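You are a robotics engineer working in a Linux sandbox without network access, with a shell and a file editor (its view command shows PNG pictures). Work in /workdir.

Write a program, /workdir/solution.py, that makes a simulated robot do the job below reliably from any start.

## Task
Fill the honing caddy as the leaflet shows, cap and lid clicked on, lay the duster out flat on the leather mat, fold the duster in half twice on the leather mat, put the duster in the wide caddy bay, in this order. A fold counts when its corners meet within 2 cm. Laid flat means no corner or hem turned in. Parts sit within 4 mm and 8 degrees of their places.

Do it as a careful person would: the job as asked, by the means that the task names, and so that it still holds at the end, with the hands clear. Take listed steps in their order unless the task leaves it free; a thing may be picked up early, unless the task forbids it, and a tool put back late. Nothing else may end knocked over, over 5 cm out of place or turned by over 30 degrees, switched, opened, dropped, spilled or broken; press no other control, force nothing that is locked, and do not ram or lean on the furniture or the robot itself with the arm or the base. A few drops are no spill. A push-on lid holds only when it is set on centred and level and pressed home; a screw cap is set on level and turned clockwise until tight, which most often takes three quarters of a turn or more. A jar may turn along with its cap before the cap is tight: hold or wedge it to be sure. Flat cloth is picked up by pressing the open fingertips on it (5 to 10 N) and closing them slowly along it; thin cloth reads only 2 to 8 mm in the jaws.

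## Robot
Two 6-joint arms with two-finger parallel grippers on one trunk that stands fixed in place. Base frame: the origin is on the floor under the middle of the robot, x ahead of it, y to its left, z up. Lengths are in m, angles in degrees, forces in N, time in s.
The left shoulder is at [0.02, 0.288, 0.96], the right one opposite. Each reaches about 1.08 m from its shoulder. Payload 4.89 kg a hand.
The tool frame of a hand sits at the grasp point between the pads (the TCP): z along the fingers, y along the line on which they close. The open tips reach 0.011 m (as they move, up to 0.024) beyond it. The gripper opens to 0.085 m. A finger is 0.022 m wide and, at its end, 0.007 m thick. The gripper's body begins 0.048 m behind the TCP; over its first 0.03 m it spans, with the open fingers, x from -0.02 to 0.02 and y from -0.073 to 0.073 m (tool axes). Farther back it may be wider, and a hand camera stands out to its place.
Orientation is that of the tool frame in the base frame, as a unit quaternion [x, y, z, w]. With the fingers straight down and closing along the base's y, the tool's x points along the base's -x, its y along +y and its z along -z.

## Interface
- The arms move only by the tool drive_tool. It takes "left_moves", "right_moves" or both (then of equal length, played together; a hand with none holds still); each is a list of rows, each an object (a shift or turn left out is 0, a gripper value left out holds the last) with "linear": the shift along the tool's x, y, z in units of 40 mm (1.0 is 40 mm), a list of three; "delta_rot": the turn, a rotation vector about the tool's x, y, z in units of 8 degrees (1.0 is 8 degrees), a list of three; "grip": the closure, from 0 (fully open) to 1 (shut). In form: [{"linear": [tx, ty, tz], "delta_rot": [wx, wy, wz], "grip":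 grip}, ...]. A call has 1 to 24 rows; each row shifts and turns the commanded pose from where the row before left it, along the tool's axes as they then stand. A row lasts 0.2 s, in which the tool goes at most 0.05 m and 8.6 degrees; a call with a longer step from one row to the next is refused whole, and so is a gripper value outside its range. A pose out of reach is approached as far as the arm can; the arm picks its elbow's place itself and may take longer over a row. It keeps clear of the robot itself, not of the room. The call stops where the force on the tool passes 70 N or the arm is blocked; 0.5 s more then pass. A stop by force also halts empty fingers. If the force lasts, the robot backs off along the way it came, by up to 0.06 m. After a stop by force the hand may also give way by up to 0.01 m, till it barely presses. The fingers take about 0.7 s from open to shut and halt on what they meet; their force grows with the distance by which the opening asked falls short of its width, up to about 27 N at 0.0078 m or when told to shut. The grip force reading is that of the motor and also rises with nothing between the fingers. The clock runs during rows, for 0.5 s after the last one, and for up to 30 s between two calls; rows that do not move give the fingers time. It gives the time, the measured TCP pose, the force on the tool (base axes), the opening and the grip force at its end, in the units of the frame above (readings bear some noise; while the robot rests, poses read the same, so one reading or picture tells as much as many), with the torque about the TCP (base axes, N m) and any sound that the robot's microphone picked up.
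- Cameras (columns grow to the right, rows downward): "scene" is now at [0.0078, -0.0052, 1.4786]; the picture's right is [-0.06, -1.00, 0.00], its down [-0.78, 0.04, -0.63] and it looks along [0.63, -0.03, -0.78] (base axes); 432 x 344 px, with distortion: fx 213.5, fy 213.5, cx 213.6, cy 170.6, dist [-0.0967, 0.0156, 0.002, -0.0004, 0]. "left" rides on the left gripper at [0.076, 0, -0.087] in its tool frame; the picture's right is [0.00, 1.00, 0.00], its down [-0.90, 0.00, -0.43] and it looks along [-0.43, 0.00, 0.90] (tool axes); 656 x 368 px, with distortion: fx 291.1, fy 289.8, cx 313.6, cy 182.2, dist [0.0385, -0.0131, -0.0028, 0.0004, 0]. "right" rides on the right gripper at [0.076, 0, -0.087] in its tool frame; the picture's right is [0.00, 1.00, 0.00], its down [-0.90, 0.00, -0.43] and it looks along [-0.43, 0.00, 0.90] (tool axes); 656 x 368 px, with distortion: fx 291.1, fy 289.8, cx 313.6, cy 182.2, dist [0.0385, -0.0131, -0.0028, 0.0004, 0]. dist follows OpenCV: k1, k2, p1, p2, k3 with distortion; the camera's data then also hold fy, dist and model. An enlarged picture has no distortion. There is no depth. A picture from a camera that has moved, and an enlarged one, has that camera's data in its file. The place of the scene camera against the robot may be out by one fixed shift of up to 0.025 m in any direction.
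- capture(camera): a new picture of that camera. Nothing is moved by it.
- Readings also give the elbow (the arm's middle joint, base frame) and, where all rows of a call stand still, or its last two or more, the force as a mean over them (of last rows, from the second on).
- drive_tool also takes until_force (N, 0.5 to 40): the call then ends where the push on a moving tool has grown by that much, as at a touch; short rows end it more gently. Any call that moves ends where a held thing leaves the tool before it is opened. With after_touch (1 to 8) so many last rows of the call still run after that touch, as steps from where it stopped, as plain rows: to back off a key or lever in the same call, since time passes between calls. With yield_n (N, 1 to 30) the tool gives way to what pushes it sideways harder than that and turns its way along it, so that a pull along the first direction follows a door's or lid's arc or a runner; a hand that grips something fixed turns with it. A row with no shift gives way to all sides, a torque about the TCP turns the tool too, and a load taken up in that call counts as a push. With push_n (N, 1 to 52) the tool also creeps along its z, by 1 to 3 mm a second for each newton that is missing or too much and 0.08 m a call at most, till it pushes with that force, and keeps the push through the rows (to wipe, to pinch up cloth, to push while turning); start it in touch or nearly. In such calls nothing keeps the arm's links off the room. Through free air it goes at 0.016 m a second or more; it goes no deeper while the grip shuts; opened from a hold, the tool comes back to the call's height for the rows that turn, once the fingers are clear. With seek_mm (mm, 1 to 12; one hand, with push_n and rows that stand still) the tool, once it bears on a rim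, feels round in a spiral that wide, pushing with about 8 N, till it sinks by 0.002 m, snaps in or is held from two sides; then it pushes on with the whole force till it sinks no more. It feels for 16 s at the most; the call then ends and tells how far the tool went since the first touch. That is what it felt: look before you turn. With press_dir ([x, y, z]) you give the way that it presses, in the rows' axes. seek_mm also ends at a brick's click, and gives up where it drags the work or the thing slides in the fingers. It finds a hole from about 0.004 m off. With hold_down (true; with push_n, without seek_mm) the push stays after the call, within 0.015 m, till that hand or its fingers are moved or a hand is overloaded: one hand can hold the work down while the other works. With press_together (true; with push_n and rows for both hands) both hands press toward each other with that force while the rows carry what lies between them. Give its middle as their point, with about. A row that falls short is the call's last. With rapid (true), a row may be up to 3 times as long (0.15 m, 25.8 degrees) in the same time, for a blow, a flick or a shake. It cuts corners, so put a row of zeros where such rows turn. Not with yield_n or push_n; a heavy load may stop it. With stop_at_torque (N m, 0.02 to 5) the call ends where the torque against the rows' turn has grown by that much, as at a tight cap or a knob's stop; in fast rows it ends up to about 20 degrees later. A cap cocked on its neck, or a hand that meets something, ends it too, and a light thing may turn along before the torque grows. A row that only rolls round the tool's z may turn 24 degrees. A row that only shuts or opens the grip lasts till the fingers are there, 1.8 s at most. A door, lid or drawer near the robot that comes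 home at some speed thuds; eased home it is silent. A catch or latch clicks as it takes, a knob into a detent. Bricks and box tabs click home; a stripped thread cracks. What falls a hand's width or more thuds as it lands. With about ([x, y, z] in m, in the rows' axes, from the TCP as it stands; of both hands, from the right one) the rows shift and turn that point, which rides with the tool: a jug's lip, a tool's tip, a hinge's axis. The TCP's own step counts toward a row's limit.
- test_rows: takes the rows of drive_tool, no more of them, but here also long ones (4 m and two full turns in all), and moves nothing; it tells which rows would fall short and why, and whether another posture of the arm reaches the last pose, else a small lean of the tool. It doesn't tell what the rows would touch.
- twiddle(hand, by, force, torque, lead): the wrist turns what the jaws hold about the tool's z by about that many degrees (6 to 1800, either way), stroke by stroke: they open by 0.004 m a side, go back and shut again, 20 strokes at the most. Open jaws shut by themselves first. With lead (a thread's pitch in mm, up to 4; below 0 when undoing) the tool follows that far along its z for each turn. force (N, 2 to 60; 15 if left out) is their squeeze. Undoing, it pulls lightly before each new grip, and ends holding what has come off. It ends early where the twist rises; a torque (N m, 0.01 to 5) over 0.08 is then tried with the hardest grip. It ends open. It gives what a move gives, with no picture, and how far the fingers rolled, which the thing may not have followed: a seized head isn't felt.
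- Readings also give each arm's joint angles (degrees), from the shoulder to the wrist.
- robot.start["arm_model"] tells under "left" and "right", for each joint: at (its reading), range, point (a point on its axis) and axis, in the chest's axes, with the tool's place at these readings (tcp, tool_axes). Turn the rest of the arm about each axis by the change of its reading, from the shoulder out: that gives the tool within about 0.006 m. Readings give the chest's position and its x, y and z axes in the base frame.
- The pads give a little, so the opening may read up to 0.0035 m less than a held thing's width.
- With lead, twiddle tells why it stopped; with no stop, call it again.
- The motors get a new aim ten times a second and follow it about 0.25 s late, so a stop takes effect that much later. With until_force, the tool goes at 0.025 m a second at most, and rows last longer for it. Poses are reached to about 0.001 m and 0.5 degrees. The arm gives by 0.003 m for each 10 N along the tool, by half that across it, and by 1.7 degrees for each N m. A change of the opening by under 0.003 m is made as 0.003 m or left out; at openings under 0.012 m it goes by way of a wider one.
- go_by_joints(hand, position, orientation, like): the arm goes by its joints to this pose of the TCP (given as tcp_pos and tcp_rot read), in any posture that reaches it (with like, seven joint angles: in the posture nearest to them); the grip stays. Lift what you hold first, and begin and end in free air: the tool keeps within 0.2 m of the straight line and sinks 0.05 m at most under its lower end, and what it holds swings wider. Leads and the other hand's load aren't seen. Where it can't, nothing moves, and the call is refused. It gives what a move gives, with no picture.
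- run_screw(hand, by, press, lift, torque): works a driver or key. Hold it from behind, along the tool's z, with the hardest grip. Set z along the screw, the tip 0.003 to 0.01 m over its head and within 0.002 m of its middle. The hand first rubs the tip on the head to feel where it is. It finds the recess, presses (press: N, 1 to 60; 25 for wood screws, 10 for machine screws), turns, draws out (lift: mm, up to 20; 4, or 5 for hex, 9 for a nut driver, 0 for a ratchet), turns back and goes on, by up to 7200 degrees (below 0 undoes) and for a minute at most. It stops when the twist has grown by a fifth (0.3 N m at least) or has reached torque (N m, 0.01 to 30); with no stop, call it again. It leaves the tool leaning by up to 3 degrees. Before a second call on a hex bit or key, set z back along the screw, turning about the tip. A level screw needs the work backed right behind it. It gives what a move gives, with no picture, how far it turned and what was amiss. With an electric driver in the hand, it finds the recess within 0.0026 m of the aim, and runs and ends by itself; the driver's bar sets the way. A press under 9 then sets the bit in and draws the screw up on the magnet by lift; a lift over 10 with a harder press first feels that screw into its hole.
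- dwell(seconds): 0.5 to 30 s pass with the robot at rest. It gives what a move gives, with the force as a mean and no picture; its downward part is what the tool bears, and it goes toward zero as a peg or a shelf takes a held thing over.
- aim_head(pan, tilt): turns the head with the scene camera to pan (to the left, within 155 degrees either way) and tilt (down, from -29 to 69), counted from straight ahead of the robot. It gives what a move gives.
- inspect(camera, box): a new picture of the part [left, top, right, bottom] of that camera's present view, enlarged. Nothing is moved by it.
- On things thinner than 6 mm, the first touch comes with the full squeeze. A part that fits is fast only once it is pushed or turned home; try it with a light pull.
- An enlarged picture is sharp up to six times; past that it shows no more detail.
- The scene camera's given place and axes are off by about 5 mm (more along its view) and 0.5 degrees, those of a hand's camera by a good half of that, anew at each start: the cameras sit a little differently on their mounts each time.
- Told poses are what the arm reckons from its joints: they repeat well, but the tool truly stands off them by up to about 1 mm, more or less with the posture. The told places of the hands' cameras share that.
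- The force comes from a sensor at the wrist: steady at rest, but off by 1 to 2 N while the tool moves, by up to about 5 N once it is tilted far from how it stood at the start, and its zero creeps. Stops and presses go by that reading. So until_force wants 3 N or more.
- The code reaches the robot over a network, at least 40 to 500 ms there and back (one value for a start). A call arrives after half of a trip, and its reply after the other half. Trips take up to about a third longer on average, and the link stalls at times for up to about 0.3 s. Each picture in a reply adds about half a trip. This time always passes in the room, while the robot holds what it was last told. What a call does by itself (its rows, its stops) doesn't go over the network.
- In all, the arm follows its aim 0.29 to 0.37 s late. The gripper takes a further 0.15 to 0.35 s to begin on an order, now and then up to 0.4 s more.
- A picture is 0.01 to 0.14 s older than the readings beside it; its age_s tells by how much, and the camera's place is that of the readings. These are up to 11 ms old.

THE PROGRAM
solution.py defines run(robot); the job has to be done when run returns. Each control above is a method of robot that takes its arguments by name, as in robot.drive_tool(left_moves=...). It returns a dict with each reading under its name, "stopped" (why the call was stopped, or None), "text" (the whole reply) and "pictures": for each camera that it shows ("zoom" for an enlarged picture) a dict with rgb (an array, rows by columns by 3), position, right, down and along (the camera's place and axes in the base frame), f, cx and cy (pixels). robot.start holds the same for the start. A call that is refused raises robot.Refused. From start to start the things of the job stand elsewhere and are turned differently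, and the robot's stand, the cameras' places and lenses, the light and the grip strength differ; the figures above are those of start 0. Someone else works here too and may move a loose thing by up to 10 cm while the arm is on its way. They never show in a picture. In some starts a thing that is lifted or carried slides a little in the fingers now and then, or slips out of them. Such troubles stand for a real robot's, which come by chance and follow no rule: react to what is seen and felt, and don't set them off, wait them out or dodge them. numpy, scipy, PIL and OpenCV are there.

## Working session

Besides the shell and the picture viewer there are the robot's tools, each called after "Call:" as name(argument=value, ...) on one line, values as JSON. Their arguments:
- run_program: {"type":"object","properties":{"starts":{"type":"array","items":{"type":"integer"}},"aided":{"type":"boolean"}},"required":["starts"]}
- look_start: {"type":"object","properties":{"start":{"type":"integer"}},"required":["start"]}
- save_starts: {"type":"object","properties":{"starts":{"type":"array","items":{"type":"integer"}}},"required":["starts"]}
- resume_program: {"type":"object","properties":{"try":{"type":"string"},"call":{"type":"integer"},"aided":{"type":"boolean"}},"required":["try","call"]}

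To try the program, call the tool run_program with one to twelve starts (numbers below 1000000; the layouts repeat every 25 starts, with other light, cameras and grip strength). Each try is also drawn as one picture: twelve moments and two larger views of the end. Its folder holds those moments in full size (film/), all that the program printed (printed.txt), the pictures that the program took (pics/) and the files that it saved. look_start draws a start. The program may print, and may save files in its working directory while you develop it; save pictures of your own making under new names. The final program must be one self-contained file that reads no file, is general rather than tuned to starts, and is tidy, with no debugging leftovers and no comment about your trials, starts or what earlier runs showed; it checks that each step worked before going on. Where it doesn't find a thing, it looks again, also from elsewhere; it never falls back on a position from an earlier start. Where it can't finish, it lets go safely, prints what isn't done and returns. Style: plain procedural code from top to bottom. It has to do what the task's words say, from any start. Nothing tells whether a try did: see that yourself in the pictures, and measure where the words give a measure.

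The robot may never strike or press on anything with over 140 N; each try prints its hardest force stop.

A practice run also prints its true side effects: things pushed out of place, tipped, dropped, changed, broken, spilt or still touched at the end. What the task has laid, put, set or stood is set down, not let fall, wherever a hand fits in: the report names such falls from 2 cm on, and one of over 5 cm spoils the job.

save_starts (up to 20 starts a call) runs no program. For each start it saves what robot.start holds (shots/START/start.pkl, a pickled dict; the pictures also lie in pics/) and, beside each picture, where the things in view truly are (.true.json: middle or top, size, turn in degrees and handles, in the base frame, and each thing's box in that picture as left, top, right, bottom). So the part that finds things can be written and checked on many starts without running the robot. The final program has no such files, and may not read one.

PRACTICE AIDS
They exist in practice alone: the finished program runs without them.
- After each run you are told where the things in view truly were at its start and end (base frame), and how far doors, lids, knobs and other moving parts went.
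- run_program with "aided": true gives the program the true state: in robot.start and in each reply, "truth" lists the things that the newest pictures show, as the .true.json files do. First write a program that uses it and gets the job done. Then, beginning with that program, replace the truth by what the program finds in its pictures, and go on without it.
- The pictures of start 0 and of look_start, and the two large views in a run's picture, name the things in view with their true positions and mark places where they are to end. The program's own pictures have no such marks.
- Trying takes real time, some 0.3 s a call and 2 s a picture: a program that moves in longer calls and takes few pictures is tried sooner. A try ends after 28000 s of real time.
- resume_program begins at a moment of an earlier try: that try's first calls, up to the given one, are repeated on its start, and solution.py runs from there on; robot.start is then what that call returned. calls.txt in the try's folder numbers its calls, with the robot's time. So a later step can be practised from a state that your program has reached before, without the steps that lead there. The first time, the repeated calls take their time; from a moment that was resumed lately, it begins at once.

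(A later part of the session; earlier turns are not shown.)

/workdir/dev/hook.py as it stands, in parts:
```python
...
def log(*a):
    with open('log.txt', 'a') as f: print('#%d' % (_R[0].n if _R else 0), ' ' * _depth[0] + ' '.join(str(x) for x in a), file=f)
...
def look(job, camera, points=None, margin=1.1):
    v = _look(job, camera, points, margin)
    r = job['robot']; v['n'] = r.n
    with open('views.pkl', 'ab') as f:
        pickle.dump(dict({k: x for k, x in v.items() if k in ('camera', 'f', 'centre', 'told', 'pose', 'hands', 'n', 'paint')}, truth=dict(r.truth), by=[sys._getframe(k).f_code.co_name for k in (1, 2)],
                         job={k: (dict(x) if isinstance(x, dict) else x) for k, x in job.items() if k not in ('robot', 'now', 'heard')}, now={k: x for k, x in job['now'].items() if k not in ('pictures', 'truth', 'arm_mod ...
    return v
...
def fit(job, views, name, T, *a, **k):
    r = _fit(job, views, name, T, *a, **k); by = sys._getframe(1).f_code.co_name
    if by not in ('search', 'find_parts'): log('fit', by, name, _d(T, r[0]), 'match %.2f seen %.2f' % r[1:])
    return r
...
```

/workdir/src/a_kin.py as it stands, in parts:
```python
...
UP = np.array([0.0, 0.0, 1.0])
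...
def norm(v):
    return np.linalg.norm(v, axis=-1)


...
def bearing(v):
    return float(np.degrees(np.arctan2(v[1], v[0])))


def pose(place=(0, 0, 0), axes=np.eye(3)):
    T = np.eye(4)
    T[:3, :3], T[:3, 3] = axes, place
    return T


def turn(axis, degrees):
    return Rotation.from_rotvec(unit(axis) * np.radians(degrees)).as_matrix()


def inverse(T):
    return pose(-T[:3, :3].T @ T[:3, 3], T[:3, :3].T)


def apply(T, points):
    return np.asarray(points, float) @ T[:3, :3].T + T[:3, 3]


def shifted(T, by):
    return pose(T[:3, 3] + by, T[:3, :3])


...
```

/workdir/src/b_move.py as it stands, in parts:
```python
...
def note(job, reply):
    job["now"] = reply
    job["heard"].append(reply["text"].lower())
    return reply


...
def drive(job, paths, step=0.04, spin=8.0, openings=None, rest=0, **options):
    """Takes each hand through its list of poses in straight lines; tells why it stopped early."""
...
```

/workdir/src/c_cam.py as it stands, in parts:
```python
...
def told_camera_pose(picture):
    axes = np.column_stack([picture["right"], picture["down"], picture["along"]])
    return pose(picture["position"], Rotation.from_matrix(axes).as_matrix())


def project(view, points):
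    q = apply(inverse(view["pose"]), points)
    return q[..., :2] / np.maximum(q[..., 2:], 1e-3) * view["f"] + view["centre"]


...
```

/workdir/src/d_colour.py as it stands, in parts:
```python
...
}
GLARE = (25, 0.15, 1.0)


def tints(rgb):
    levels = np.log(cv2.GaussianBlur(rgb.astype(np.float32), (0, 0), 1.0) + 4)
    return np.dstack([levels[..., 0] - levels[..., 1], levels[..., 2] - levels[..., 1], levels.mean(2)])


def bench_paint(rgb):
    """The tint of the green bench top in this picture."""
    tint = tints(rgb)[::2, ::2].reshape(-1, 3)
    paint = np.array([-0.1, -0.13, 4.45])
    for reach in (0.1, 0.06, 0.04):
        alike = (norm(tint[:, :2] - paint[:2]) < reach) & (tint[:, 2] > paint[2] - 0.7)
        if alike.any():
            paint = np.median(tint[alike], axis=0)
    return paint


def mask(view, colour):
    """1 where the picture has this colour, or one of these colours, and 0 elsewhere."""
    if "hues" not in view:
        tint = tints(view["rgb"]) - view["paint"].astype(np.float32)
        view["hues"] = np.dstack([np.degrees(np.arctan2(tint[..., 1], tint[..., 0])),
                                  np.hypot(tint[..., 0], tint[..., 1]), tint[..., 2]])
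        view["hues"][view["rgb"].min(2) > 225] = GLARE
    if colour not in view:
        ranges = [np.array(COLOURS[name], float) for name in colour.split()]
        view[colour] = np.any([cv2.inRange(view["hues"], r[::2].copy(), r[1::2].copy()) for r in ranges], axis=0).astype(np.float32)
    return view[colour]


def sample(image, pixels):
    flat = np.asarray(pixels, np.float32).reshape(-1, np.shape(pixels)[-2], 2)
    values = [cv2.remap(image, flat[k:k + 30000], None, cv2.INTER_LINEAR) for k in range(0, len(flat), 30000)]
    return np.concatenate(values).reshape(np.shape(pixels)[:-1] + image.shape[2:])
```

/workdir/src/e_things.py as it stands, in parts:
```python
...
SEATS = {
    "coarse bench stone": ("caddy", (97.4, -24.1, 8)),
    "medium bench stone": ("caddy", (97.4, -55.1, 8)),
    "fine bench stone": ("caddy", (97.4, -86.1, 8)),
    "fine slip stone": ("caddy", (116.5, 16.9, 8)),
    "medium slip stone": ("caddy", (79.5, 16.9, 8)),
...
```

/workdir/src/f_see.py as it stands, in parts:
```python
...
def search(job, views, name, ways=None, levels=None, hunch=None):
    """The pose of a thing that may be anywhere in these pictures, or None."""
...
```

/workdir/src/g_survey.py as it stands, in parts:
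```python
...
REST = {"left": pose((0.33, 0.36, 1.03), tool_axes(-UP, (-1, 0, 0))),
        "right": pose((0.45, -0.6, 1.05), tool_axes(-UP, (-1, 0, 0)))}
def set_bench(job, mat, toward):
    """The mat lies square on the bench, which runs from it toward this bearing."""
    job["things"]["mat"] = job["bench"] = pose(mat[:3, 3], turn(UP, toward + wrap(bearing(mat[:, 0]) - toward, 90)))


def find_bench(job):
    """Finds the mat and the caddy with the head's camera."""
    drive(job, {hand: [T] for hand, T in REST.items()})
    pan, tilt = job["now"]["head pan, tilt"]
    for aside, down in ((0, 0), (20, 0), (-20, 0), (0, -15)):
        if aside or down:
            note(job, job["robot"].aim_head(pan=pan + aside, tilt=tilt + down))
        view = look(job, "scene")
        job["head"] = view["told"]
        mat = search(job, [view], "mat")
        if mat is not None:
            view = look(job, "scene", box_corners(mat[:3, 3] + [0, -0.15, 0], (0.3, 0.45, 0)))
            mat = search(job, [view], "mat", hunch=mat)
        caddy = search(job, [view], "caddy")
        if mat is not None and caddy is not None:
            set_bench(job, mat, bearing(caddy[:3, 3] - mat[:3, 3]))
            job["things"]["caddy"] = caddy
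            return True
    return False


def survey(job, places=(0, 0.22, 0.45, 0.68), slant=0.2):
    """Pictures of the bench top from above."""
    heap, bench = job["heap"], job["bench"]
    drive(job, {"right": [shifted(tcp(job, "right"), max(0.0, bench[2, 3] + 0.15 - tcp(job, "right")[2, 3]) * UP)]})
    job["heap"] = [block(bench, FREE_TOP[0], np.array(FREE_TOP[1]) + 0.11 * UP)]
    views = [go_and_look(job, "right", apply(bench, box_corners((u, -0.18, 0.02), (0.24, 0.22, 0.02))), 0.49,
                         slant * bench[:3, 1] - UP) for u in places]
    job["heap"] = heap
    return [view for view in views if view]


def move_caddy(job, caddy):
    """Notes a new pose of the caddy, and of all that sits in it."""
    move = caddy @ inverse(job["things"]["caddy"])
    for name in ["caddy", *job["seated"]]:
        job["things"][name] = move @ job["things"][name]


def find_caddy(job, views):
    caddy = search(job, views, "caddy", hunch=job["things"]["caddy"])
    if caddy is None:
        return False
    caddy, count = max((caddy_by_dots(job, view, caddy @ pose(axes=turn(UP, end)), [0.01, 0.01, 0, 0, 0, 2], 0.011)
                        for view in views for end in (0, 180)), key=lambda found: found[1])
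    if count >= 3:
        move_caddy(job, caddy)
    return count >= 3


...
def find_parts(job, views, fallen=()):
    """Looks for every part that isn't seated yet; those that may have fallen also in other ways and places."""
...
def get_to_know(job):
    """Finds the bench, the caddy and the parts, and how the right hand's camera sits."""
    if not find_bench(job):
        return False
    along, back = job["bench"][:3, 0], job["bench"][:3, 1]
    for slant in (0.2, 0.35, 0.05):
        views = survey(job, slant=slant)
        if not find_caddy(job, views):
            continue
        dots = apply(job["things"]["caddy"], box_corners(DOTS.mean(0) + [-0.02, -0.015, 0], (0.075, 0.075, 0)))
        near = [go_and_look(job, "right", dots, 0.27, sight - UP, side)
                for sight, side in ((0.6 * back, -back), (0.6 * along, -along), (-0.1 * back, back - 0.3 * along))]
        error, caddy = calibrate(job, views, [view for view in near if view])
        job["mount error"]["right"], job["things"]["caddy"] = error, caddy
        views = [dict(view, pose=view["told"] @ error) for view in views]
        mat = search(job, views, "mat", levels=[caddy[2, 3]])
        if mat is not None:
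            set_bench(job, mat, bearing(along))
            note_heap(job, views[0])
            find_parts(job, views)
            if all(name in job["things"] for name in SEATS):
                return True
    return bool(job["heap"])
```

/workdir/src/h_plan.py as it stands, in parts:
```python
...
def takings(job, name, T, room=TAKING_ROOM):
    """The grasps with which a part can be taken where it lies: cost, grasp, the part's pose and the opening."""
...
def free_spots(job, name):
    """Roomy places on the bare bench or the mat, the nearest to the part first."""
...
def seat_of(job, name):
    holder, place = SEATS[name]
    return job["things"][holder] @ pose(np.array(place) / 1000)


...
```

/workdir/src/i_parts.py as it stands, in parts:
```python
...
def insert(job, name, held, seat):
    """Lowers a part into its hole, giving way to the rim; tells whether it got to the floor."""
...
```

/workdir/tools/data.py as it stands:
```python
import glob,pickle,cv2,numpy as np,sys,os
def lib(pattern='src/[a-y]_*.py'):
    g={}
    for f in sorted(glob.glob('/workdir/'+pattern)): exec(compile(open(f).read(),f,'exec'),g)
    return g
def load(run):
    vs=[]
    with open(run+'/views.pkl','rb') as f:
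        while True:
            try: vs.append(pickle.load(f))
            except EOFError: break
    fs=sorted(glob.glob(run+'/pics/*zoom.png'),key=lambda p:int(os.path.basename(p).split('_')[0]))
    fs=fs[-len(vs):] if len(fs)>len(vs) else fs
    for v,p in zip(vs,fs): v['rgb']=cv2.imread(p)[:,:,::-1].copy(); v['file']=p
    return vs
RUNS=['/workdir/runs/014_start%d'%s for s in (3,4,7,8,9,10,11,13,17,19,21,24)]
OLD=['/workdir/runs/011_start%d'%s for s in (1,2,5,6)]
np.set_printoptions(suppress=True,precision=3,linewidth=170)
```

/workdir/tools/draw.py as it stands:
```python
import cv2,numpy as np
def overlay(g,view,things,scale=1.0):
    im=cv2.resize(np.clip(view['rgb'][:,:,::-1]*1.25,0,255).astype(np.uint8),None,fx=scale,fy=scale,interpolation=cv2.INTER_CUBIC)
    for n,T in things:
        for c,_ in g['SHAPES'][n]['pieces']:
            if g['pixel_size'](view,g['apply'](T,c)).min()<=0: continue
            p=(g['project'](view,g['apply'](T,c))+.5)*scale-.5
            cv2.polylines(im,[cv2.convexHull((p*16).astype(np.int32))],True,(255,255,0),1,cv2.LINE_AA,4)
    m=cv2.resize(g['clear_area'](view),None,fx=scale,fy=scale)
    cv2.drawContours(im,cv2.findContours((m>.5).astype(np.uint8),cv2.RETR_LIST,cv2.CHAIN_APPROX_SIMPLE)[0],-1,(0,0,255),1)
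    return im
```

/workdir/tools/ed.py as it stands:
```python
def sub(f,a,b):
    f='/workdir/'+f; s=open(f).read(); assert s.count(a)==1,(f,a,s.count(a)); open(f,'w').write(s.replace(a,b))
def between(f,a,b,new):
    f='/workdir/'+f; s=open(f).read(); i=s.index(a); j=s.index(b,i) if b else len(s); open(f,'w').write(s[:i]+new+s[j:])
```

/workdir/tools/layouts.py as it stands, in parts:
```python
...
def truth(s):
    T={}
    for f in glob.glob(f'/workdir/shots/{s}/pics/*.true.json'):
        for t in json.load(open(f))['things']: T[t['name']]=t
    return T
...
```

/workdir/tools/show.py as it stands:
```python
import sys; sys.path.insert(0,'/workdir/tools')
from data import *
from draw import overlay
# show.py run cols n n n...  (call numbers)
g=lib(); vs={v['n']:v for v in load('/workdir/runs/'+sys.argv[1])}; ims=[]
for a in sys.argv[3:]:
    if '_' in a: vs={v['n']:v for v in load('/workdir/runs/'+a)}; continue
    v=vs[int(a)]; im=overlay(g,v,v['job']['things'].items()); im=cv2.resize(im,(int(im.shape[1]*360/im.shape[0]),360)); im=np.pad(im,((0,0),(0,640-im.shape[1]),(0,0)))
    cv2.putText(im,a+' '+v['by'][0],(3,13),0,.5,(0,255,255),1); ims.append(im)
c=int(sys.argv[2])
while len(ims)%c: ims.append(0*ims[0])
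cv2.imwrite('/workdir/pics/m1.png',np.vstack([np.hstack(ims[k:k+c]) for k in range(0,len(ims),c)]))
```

```bash
cd /workdir && grep -h "TRUE" runs/016_start{33,43,44,34}/log.txt | cut -c1-130 | awk '{$2="";$3="";print}' | tr -s ' ' | paste - - | head -30; grep -n "seat_part lid" -A45 runs/016_start43/log.txt | cut -c1-200; tail -25 runs/016_start34/log.txt | cut -c1-200
```

```text
#26 [0. 0. 0.] [0. 0. 0.]TRUE off [ 0.3 -0. 0.5] tilt 1	#42 [0. 0. 0.] [0. 0. 0.]TRUE off [-0.1 -0.6 -0.3] tilt 1
#56 [0. 0. 0.] [0. 0. 0.]TRUE off [ 0.6 -0. -0.2] tilt 1	#72 [0. 0. 0.] [0. 0. 0.]TRUE off [ 0.2 -0.2 -0.4] tilt 179
#86 [0. 0. 0.] [0. 0. 0.]TRUE off [ 0.2 -0.3 -0.5] tilt 0	#103 [0. 0. 0.] [0. 0. 0.]TRUE off [ 0.1 -0.4 -0.1] tilt 179
#119 [0. 0. 0.] [0. 0. 0.]TRUE off [ 0.3 -0.6 -0.4] tilt 90	#133 [0. 0. 0.] [0. 0. 0.]TRUE off [ 0.2 0. -1.2] tilt 0
#147 [0. 0. 0.] [0. 0. 0.]TRUE off [ 0.1 -0.7 0.2] tilt 0	#161 [0. 0. 0.] [0. 0. 0.]TRUE off [-0.4 -0.7 -0.1] tilt 0
#176 [0. 0. 0.] [0. 0. 0.]TRUE off [ 0.6 -0. -0.6] tilt 1	#193 [0. 0. 0.] [0. 0. 0.]TRUE off [ 0.9 -0.4 -0.2] tilt 0
#26 [0. 0. 0.] [0. 0. 0.]TRUE off [ 0.5 -0.5 -0.5] tilt 1	#42 [0. 0. 0.] [0. 0. 0.]TRUE off [ 1. -0.2 -0.6] tilt 0
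#57 [0. 0. 0.] [0. 0. 0.]TRUE off [ 1.1 -0.8 -0.5] tilt 0	#65 [0. 0. 0.] [0. 0. 0.]TRUE off [ 0.5 -0.5 -0.1] tilt 1
#83 [0. 0. 0.] [0. 0. 0.]TRUE off [ 0.4 -0.1 -0.1] tilt 0	#99 [0. 0. 0.] [0. 0. 0.]TRUE off [-0.2 0.4 0.5] tilt 1
#116 [0. 0. 0.] [0. 0. 0.]TRUE off [-0.1 -0.3 -2.3] tilt 179	#134 [0. 0. 0.] [0. 0. 0.]TRUE off [-0.4 -0.3 -0.2] tilt 90
#149 [0. 0. 0.] [0. 0. 0.]TRUE off [0.3 0.2 0.3] tilt 0	#163 [0. 0. 0.] [0. 0. 0.]TRUE off [-0.1 -0.1 -3. ] tilt 0
#177 [0. 0. 0.] [0. 0. 0.]TRUE off [0.4 0.7 0.1] tilt 0	#41 [0. 0. 0.] [0. 0. 0.]TRUE off [ 0.8 -0.6 -0.2] tilt 1
#55 [0. 0. 0.] [0. 0. 0.]TRUE off [ 1.6 -1.1 -0.2] tilt 1	#70 [0. 0. 0.] [0. 0. 0.]TRUE off [ 1.5 -0.6 -0.1] tilt 1
#84 [0. 0. 0.] [0. 0. 0.]TRUE off [ 0.2 -0.1 0.4] tilt 0	#100 [0. 0. 0.] [0. 0. 0.]TRUE off [-0.1 -0. 0.6] tilt 1
#117 [0. 0. 0.] [0. 0. 0.]TRUE off [ 0.6 0.4 -2.3] tilt 179	#133 [0. 0. 0.] [0. 0. 0.]TRUE off [ 0.3 0.5 -1.4] tilt 0
#148 [0. 0. 0.] [0. 0. 0.]TRUE off [ 0.5 -0.5 -0.2] tilt 0	#186 [0. 0. 0.] [0. 0. 0.]TRUE off [ 0.7 -0. -2.7] tilt 0
#202 [0. 0. 0.] [0. 0. 0.]TRUE off [ 1.3 0.5 -0.1] tilt 0	#219 [0. 0. 0.] [0. 0. 0.]TRUE off [ 0.4 0.4 -0.7] tilt 0
#26 [0. 0. 0.] [0. 0. 0.]TRUE off [-0.7 0.8 -0.6] tilt 0	#40 [0. 0. 0.] [0. 0. 0.]TRUE off [-0.1 0.7 -0.3] tilt 0
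#54 [0. 0. 0.] [0. 0. 0.]TRUE off [-0.6 1.2 -0. ] tilt 1	#69 [0. 0. 0.] [0. 0. 0.]TRUE off [0.8 0.6 0. ] tilt 0
#83 [0. 0. 0.] [0. 0. 0.]TRUE off [-0.6 0.6 -0.1] tilt 0	#97 [0. 0. 0.] [0. 0. 0.]TRUE off [ 0.8 -0.1 -1.3] tilt 0
#113 [0. 0. 0.] [0. 0. 0.]TRUE off [ 0.6 0.5 -1.6] tilt 0	#119 [0. 0. 0.] [0. 0. 0.]TRUE off [ 0.7 -0.4 -1.3] tilt 1
#134 [0. 0. 0.] [0. 0. 0.]TRUE off [0.2 0.7 0.2] tilt 179	
310:#185 > seat_part lid
311-#185  < plan_step True cost 3.8 22/b117/r0 -> 22/b34/r-55 
312-#185  > take lid
313-#186   . 302.0 {'rapid': True} r7 [ 604.4 -118.5  827.6] F[ 0.9  0.  -0.7] g59.2 
314-#188   . 303.2 {} r1 [ 604.7 -118.5  815.6] F[ 0.3  0.4 -1. ] g59.2 
315-#189   . 306.1 {'until_force': 5} r10 [ 603.9 -119.   766.9] F[ 0.4  0.3 -0.8] g59.2 
316-#190   . 308.5 {} r2 [ 603.8 -119.   766.8] F[ 0.6  0.1 -0.8] g43.5 
317-#191   . 310.1 {} r4 [ 603.4 -119.1  816.8] F[ 0.5  0.1 -1.4] g43.5 
318-#191  < take ok 
319-#192  . 312.4 {} r14 [ 814.3 -149.   862. ] F[ 0.6  0.4 -0.6] g0.0 !! stopped in row 6 (right hand): the held thing left the tool
320-#192  !! travel failed right [ 994.2 -257.9  853.2]
321-#192  > survey
322-#193   . 313.4 {} r1 [ 814.4 -149.   890.6] F[ 0.7 -0.2 -1. ] g0.0 
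323-#194   . 315.6 {'rapid': True} r7 [ 531.3  -28.3 1142. ] F[0.1 0.9 0.6] g85.1 
324-#196   . 317.6 {'rapid': True} r5 [ 685.9 -184.2 1141.6] F[-0.4  0.2 -0.6] g85.1 
325-#198   . 319.6 {'rapid': True} r5 [ 803.2 -352.2 1135.3] F[ 0.1  0.2 -0.3] g85.1 
326-#200   . 321.4 {'rapid': True} r4 [ 875.5 -494.  1105.8] F[ 0.8 -0.2 -0.7] g85.1 
327-#201  < survey ok 
328-#201  > find_caddy
329-#201   < caddy_by_dots 0 dots [0. 0. 0.] [0. 0. 0.] 
330-#201   < caddy_by_dots 0 dots [0. 0. 0.] [0. 0. 0.] 
331-#201   < caddy_by_dots 0 dots [0. 0. 0.] [0. 0. 0.] 
332-#201   < caddy_by_dots 0 dots [0. 0. 0.] [0. 0. 0.] 
333-#201   < caddy_by_dots 3 dots [-0.2  0.4  0. ] [ 0.  0. -0.] 
334-#201   < caddy_by_dots 0 dots [0. 0. 0.] [0. 0. 0.] 
335-#201   < caddy_by_dots 3 dots [-0.5 -0.2  0. ] [0. 0. 0.] 
336-#201   < caddy_by_dots 0 dots [0. 0. 0.] [0. 0. 0.] 
337-#201  < find_caddy True 
338-#201  < find_parts missing [] 
339-#201  < plan_step True cost 3.8 22/b97/r1 -> 22/b33/r-55 
340-#201  > take lid
341-#202   . 326.4 {'rapid': True} r8 [ 731.8 -126.8  856.7] F[ 1.1  0.2 -0.7] g59.2 
342-#203  < take None 
343-#203  > survey
344-#204   . 327.6 {} r1 [ 732.  -127.4  890.6] F[ 0.2 -0.4 -1.4] g59.2 
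345-#205   . 329.8 {'rapid': True} r7 [ 482.1  -76.4 1127.2] F[0.2 0.2 0. ] g85.1 
346-#207   . 331.9 {'rapid': True} r5 [ 636.3 -233.6 1127.4] F[-0.2  1.1 -0.4] g85.1 
347-#209   . 333.9 {'rapid': True} r5 [ 798.8 -396.6 1126.4] F[ 0.1  0.  -0.3] g85.1 
348-#211   . 335.9 {'rapid': True} r5 [ 878.7 -543.2 1102.7] F[-0.1 -0.1 -1. ] g85.1 
349-#212  < survey ok 
350-#212  > find_caddy
351-#212   < caddy_by_dots 0 dots [0. 0. 0.] [ 0.  0. -0.] 
352-#212   < caddy_by_dots 0 dots [0. 0. 0.] [0. 0. 0.] 
353-#212   < caddy_by_dots 0 dots [0. 0. 0.] [ 0.  0. -0.] 
354-#212   < caddy_by_dots 0 dots [0. 0. 0.] [0. 0. 0.] 
355-#212   < caddy_by_dots 3 dots [-0.5  0.1  0. ] [0. 0. 0.] 
#131   . 194.5 {} r4 [ 868.  -360.1  819.1] F[-2.6  0.   2.2] g12.9 
#131  < take ok 
#132  . 200.1 {} r24 [ 901.7 -183.6  940.3] F[-3.3  0.8  5.6] g12.9 
#133  . 201.5 {} r4 [ 914.8 -178.8  853.1] F[-3.5  0.8  5.3] g12.9 
#134   fit held_as_seen coarse slip stone [-0.4 -0.8  0.3] [ 0.1 -0.1 -0. ] match 1.00 seen 0.50
#134   fit held_as_seen coarse slip stone [-0.1 -0.5  0.5] [ 0.2 -0.1 -0. ] match 0.97 seen 0.47
#134  < held_as_seen [0. 0. 0.] [0. 0. 0.]TRUE off [0.2 0.7 0.2] tilt 179 
#134  < caddy_by_dots 1 dots [-1.2 -0.1 -0. ] [0. 0. 0.] 
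#134  fit refresh_caddy caddy [-0. -0.  0.] [ 0.  0. -0.] match 0.53 seen 0.23
#134  > insert coarse slip stone
#135   . 202.8 {} r2 [ 913.1 -178.8  843. ] F[-3.2  1.   6.1] g12.9 
#136   . 203.7 {} r1 [ 913.1 -178.9  842. ] F[-3.4  0.9  5.8] g12.9 
#137   . 204.5 {} r1 [ 912.7 -177.8  841.9] F[-3.4  0.4  5.6] g12.9 
#138   . 207.4 {'until_force': 4} r11 [ 912.7 -178.2  815.7] F[-3.4  0.8  7. ] g12.9 
#138  < insert True 
#139  . 208.3 {} r1 [ 912.6 -178.1  815.7] F[-3.4  0.6  7.4] g12.9 
#140  . 209.7 {} r2 [ 912.7 -178.2  815.8] F[-3.1  0.6  6.2] g17.8 
#141  . 211.4 {} r5 [ 912.8 -178.1  875.6] F[-3.7  0.5  5.8] g17.8 
#142  fit carry coarse slip stone [-0.5 -0.1 -0.7] [-0.   0.   0.3] match 1.00 seen 0.75
#142  < caddy_by_dots 1 dots [0.2 0.  0. ] [ 0.  0. -0.] 
#142  fit refresh_caddy caddy [-0.1 -0.1  0. ] [ 0.  0. -0.] match 0.68 seen 0.34
#142 < seat_part True 
#142 > seat_part brush
#142  < plan_step None 
#142 < seat_part False 
```

```bash
cd /workdir && grep -h "left the tool\|take None\|insert False\|press_on False\|heard" runs/016_start{33,43,44,34}/log.txt | cut -c1-200; grep -B3 -A3 "take None" runs/016_start44/log.txt | cut -c1-150; python tools/show.py 016_start43 3 197 203 016_start44 20 156 016_start34 142; python - <<'E'
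import sys; sys.path.insert(0,'/workdir/tools')
from data import *
print(load('/workdir/runs/016_start43')[-1]['truth']['paste pot lid'])
E
```

```text
#181   . 322.6 {'until_force': 24} r10 [ 958.  -283.8  812.7] F[-6.  -0.8 20.1] g45.9 !! heard: snap
#198   . 352.8 {'until_force': 24} r10 [ 904.6 -229.1  858.3] F[-2.5 -1.7 20.8] g16.5 !! heard: snap
#62  < insert False 
#192  . 312.4 {} r14 [ 814.3 -149.   862. ] F[ 0.6  0.4 -0.6] g0.0 !! stopped in row 6 (right hand): the held thing left the tool
#203  < take None 
#214  < take None 
#225  < take None 
#236  < take None 
#247  < take None 
#160   . 246.7 {} r4 [ 937.9 -582.1  850.7] F[ 0.7 -0.7 -0.6] g23.3 !! stopped in row 4 (right hand): the held thing left the tool
#160  < take None 
#207   . 324.4 {'until_force': 24} r10 [ 975.1 -275.4  814.1] F[-6.   0.3 19.3] g46.6 !! heard: snap
#222   . 351.7 {'until_force': 24} r10 [ 917.2 -226.2  859. ] F[-2.8  1.  19.6] g18.1 !! heard: snap
#116  < insert False 
#158   . 242.8 {'until_force': 5} r10 [ 937.7 -582.1  801.2] F[-0.1  1.1 -0.1] g55.9 
#159   . 245.2 {} r2 [ 937.7 -582.1  801.5] F[ 0.1  1.3 -0.3] g43.3 
#160   . 246.7 {} r4 [ 937.9 -582.1  850.7] F[ 0.7 -0.7 -0.6] g23.3 !! stopped in row 4 (right hand): the held thing left the tool
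#160  < take None 
#160  > survey
#161   . 247.6 {} r1 [ 938.2 -582.4  889.9] F[ 0.   0.5 -1.3] g10.4 
#162   . 250.8 {'rapid': True} r12 [ 494.8  -62.3 1141.9] F[0.5 0.1 0.1] g84.7 
{'name': 'paste pot lid', 'centre': [0.739, -0.123, 0.765], 'size': [0.047, 0.047, 0.013], 'yaw': 46.0, 'tilt': 31, 'foot_top_z': [0.745, 0.785]}Traceback (most recent call last):
  File "/workdir/tools/show.py", line 8, in <module>
    v=vs[int(a)]; im=overlay(g,v,v['job']['things'].items()); im=cv2.resize(im,(int(im.shape[1]*360/im.shape[0]),360)); im=np.pad(im,((0,0),(0,640-im.shape[1]),(0,0)))
      ~~^^^^^^^^
KeyError: 20
```

View /workdir/pics/m1.png

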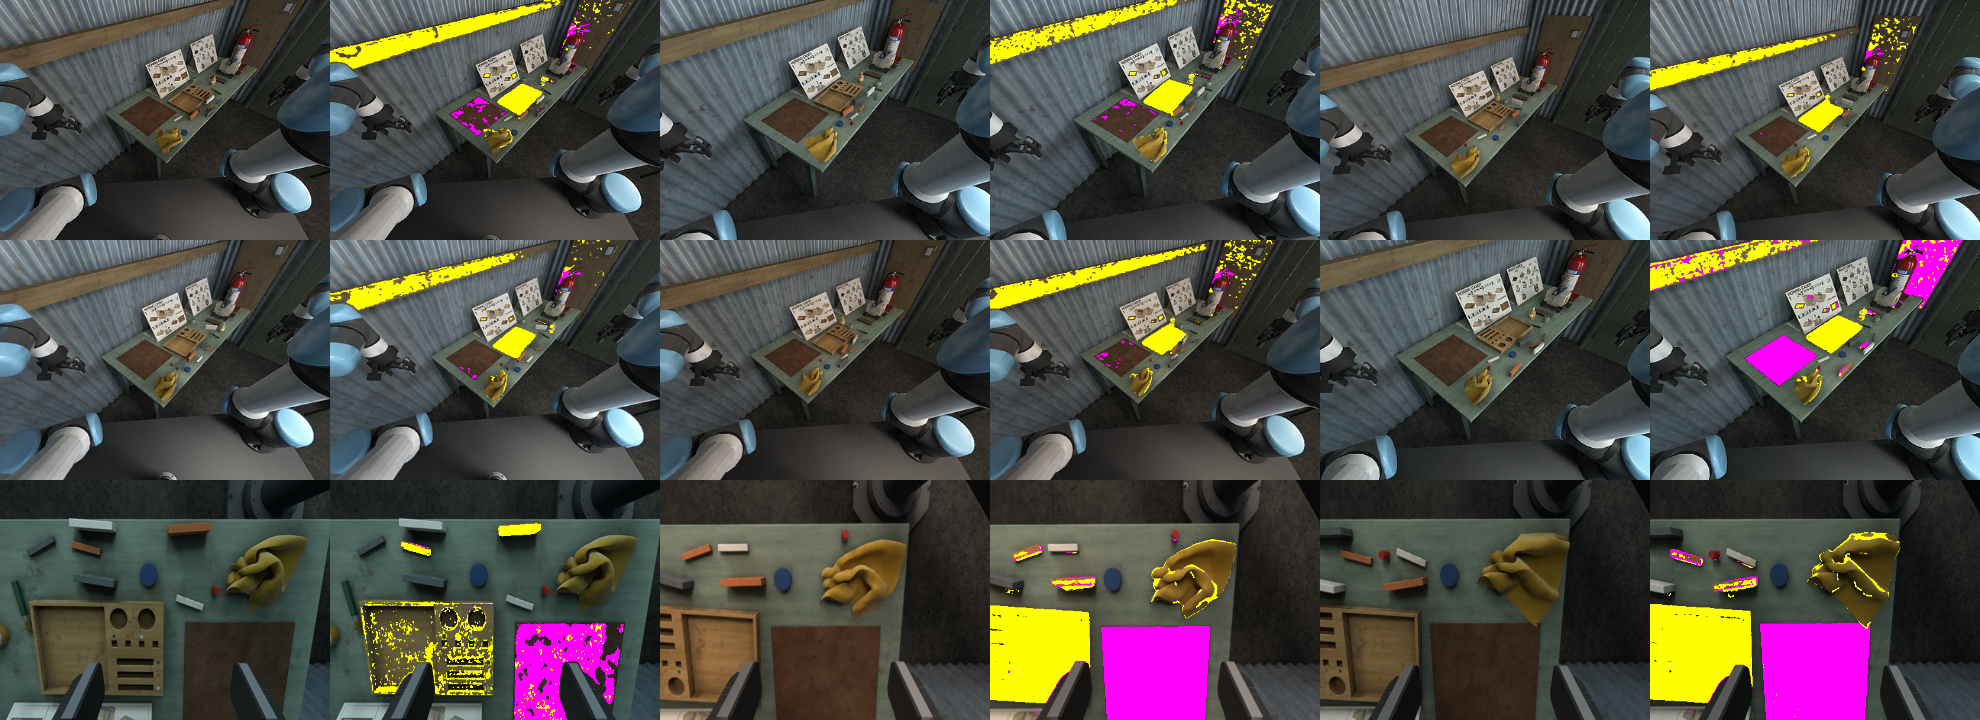

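```bash
cd /workdir && python - <<'E'
import sys; sys.path.insert(0,'tools')
from ed import *
between('src/d_colour.py','def bench_paint','def mask','''def bench_paint(rgb):
    """The tint of the green bench top in a picture that also shows the mat and the caddy."""
    tint = tints(rgb).reshape(-1, 3)
    low, cell = np.array([-0.5, -0.9, 2.4]), np.array([0.015, 0.015, 0.1])
    counts = np.histogramdd((tint - low) / cell, [np.arange(size) - 0.5 for size in (90, 80, 36)])[0]
    counts = np.log(ndimage.gaussian_filter(counts, 1.0) + 0.1)
    paints = np.mgrid[-0.35:0.15:0.01, -0.35:0.15:0.01, 3.6:5.3:0.1].reshape(3, -1).T
    merit = sum(ndimage.map_coordinates(counts, ((paints + offset - low) / cell).T, order=1) for offset in PALETTE)
    paint = paints[np.argmax(merit)]
    for _ in range(3):
        paint = np.median(tint[np.all(np.abs(tint - paint) < (0.04, 0.04, 0.5), axis=1)], axis=0)
    return paint


''')
sub('src/d_colour.py','GLARE = (25, 0.15, 1.0)\n','GLARE = (25, 0.15, 1.0)\nPALETTE = np.array([(0, 0, 0), (0.43, -0.19, -0.6), (0.345, -0.335, 0)])\n')
E
cat > dev/t_paint.py <<'E'
import sys,json; sys.path.insert(0,'tools')
from data import *
g=lib(); globals().update({k:v for k,v in g.items() if not k.startswith('__')})
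R=[]
for s in list(range(30))+list(range(100,140)):
    p=pickle.load(open('shots/%d/start.pkl'%s,'rb'))['pictures']['scene']
    T={t['name']:t for t in (lambda j:j['things'] if isinstance(j,dict) else j)(json.load(open('shots/%d/pics/000_scene.true.json'%s)))}
    from layouts import truth
    T=truth(s%25)
    B=pose(T['leather mat']['top'],turn(UP,-45))
    K=np.array([[p['f'],0,p['cx']],[0,p['f'],p['cy']],[0,0,1]]); rgb=cv2.undistort(p['rgb'],K,np.array(p['dist']))
    v={'camera':'scene','rgb':rgb.astype(np.float32),'pose':told_camera_pose(p),'f':p['f'],'centre':np.array([p['cx'],p['cy']])}
    v['paint']=bench_paint(rgb); mask(v,'wood')
    pts=[(u,w,0) for u in np.arange(.05,.7,.02) for w in(-.33,-.3,-.27)]+[(u,.2,0) for u in np.arange(-.15,.15,.01)]
    ref=np.median(sample(tints(rgb),project(v,apply(B,pts))),0)
    job={'things':{},'heap':[]}
    M=search(job,[v],'mat'); C=search(job,[v],'caddy')
    e=[9 if X is None else norm((X[:3,3]-c)[:2]) for X,c in((M,B[:3,3]),(C,T['honing caddy']['centre']))]
    R.append([*v['paint'],*(v['paint']-ref)])
    if max(e)>.04 or norm((v['paint']-ref)[:2])>.03: print(s,v['paint'],ref,np.array(e))
print(np.min(R,0),np.max(R,0))
for run in sorted(glob.glob('runs/01[56]_*')):
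    vs=load(run); out=[]
    for v in [vs[0]]+[v for v in vs if v['camera']=='right'][:1]:
        v['paint']=bench_paint(v['rgb']); v['rgb']=v['rgb'].astype(np.float32); out+=[v['paint']]
        for c in('leather','wood','yellow'): m=mask(v,c); out.append(np.median(v['hues'][m>0],0).round(2))
        if v['camera']=='scene': out=[[search({'things':{},'heap':[]},[v],n) is not None for n in('mat','caddy')]]
    print(run,*out)
E
python dev/t_paint.py
```

```text
2 [-0.145 -0.093  4.455] [-0.136 -0.091  4.456] [0.014 0.044]
9 [-0.1   -0.119  4.79 ] [-0.087 -0.12   4.811] [0.027 0.045]
12 [-0.105 -0.141  4.455] [-0.099 -0.146  4.5  ] [0.002 2.188]
13 [-0.14  -0.089  4.462] [-0.136 -0.091  4.452] [0.01 9.  ]
24 [-0.108 -0.096  4.501] [-0.104 -0.095  4.5  ] [0.018 0.041]
28 [-0.109 -0.137  4.385] [-0.105 -0.132  4.315] [0.007 9.   ]
103 [-0.086 -0.134  4.464] [-0.072 -0.116  4.376] [0.016 9.   ]
104 [-0.112 -0.134  4.517] [-0.107 -0.137  4.565] [0.015 0.048]
113 [-0.16  -0.117  4.565] [-0.156 -0.119  4.596] [0.013 9.   ]
115 [-0.096 -0.117  4.523] [-0.092 -0.122  4.549] [0.016 9.   ]
128 [-0.085 -0.14   4.48 ] [-0.079 -0.127  4.376] [0.025 2.149]
137 [-0.103 -0.114  4.409] [-0.097 -0.107  4.356] [0.006 2.099]
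[-0.169 -0.179  4.168 -0.021 -0.018 -0.097] [-0.042 -0.059  4.79  -0.001  0.006  0.185]
runs/015_start0 [True, True] [-0.072 -0.147  4.887] [-21.15   0.43  -0.66] [-43.11   0.45  -0.04] [-67.59   0.87  -0.46]
runs/015_start3 [True, True] [-0.126 -0.123  4.585] [-20.96   0.44  -0.62] [-43.26   0.46  -0.01] [-67.89   0.89  -0.48]
runs/015_start7 [True, True] [-0.055 -0.172  4.219] [-23.89   0.48  -0.7 ] [-44.57   0.48  -0.08] [-69.82   1.02  -0.67]
runs/016_start26 [True, True]
runs/016_start27 [True, True] [-0.264 -0.079  4.404] [-21.14   0.44  -0.61] [-41.87   0.46   0.06] [-67.45   0.88  -0.42]
runs/016_start30 [True, True]
runs/016_start31 [True, True]
runs/016_start33 [True, True] [-0.112 -0.083  4.547] [-21.74   0.44  -0.69] [-43.34   0.46  -0.08] [-68.09   0.88  -0.51]
runs/016_start34 [True, True] [-0.144 -0.13   4.52 ] [-22.09   0.45  -0.66] [-43.66   0.47  -0.06] [-67.6    0.88  -0.42]
runs/016_start35 [True, True] [-0.141 -0.133  4.339] [-22.35   0.45  -0.67] [-43.55   0.47  -0.06] [-68.39   0.93  -0.49]
runs/016_start37 [True, True]
runs/016_start43 [True, True] [-0.064 -0.15   4.593] [-22.05   0.44  -0.63] [-43.4    0.46  -0.03] [-67.04   0.84  -0.43]
runs/016_start44 [True, False] [-0.132 -0.075  4.575] [-21.28   0.44  -0.61] [-43.04   0.45   0.  ] [-67.67   0.87  -0.42]
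runs/016_start46 [True, True] [-0.031 -0.171  4.577] [-22.22   0.45  -0.66] [-43.37   0.46  -0.04] [-68.03   0.91  -0.42]
runs/016_start49 [True, True]
```

```bash
cd /workdir && python - <<'E'
import sys; sys.path.insert(0,'tools')
from ed import *
between('src/g_survey.py','def find_bench','def survey','''def find_bench(job):
    """Finds the mat with the head's camera, and the side of it on which the caddy stands."""
    drive(job, {hand: [T] for hand, T in REST.items()})
    pan, tilt = job["now"]["head pan, tilt"]
    beside = np.array([(u, v, 0.02) for u in np.arange(0.18, 0.6, 0.01) for v in np.arange(-0.3, 0.05, 0.01)])
    for aside, down in ((0, 0), (20, 0), (-20, 0), (0, -15)):
        if aside or down:
            note(job, job["robot"].aim_head(pan=pan + aside, tilt=tilt + down))
        view = look(job, "scene")
        job["head"] = view["told"]
        mat = search(job, [view], "mat")
        if mat is not None:
            sides = [mat @ pose(axes=turn(UP, angle)) for angle in (0, 90, 180, 270)]
            wood = [sample(mask(view, "wood"), project(view, apply(side, beside))).mean() for side in sides]
            if max(wood) > 0.25:
                set_bench(job, mat, bearing(sides[np.argmax(wood)][:, 0]))
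                return True
    return False


''')
sub('src/g_survey.py','''    move = caddy @ inverse(job["things"]["caddy"])''','''    move = caddy @ inverse(job["things"].setdefault("caddy", caddy))''')
sub('src/g_survey.py','hunch=job["things"]["caddy"])','hunch=job["things"].get("caddy"))')
sub('src/g_survey.py','''mat = search(job, views, "mat", levels=[caddy[2, 3]])''','''rough = shifted(job["bench"], (caddy[2, 3] - job["bench"][2, 3]) * UP)
        rough = fit(job, views, "mat", rough, [0.03, 0.03, 0, 0, 0, 3], 0.05)[0]
        mat = search(job, views, "mat", levels=[caddy[2, 3]], hunch=rough)''')
sub('tools/show.py','g=lib();','os.system("rm -f /workdir/pics/m1.png"); g=lib();')
E
cat > /tmp/a.py <<'E'
import sys; sys.path.insert(0,'tools')
from data import *
g=lib(); globals().update({k:v for k,v in g.items() if not k.startswith('__')})
for s in (27,46,35,33,44):
    vs=load('runs/016_start%d'%s); job=vs[2]['job']; job['things'].pop('caddy'); job['heap']=[]
    views=vs[2:6]; P=bench_paint(views[0]['rgb'])
    for v in views: v['paint']=P; v['rgb']=v['rgb'].astype(np.float32)
    print(s,find_caddy(job,views),job['things']['caddy'][:3,3],job['bench'][:3,3])
    rough=fit(job,views,'mat',job['bench'],[.03,.03,0,0,0,3],.05)[0]; M=search(job,views,'mat',hunch=rough); print(M[:3,3],bearing(M[:,0]),vs[-1]['truth']['leather mat']['top'])
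    set_bench(job,M,-45); find_parts(job,views); print([n for n in SEATS if n not in job['things']])
vs=load('runs/016_start34'); job=vs[-1]['job']; job['things']['coarse slip stone']=seat_of(job,'coarse slip stone')
o=takings(job,'brush',job['things']['brush']); print(len(o),[x[0] for x in o[:5]],[apply(inverse(job['bench']),s) for s in free_spots(job,'brush')])
for x in o[:8]: print(x[0],x[1][0][:3,3],x[1][0][:3,2],(x[2]@x[1][0])[:3,2])
E
python /tmp/a.py; python tools/show.py 016_start43 3 197 203 016_start34 10 12
```

```text
27 True [ 0.892 -0.217  0.74 ] [0.679 0.132 0.74 ]
[0.685 0.127 0.74 ] -45.062149208674676 [0.686, 0.127, 0.743]
[]
46 True [ 0.916 -0.16   0.74 ] [0.714 0.151 0.74 ]
[0.724 0.161 0.74 ] -44.9964431760203 [0.721, 0.162, 0.743]
[]
35 True [ 0.914 -0.151  0.74 ] [0.718 0.158 0.74 ]
[0.723 0.162 0.74 ] -45.10480928756267 [0.721, 0.162, 0.743]
[]
33 True [ 0.815 -0.238  0.74 ] [0.64  0.097 0.74 ]
[0.647 0.092 0.74 ] -44.84363734605129 [0.651, 0.092, 0.743]
[]
44 True [ 0.836 -0.242  0.74 ] [0.658 0.078 0.74 ]
[0.653 0.091 0.74 ] -44.90460452083816 [0.651, 0.092, 0.743]
[]
6 [np.float64(3.3139236520483886), np.float64(3.685719679553026), np.float64(3.8960349710851165), np.float64(4.106266956876256), np.float64(4.473098306139931)] []
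3.3139236520483886 [0.022 0.    0.033] [-0.866  0.     0.5  ] [ 0.374  0.332 -0.866]
3.685719679553026 [0.022 0.    0.033] [-0.866  0.     0.5  ] [ 0.374  0.332 -0.866]
3.8960349710851165 [0.021 0.    0.031] [-0.707  0.     0.707] [ 0.529  0.469 -0.707]
4.106266956876256 [0.021 0.    0.031] [-0.707  0.     0.707] [ 0.529  0.469 -0.707]
4.473098306139931 [0.022 0.    0.037] [-0.966  0.     0.259] [ 0.194  0.172 -0.966]
4.8488040060015605 [0.022 0.    0.037] [-0.966  0.     0.259] [ 0.194  0.172 -0.966]
```

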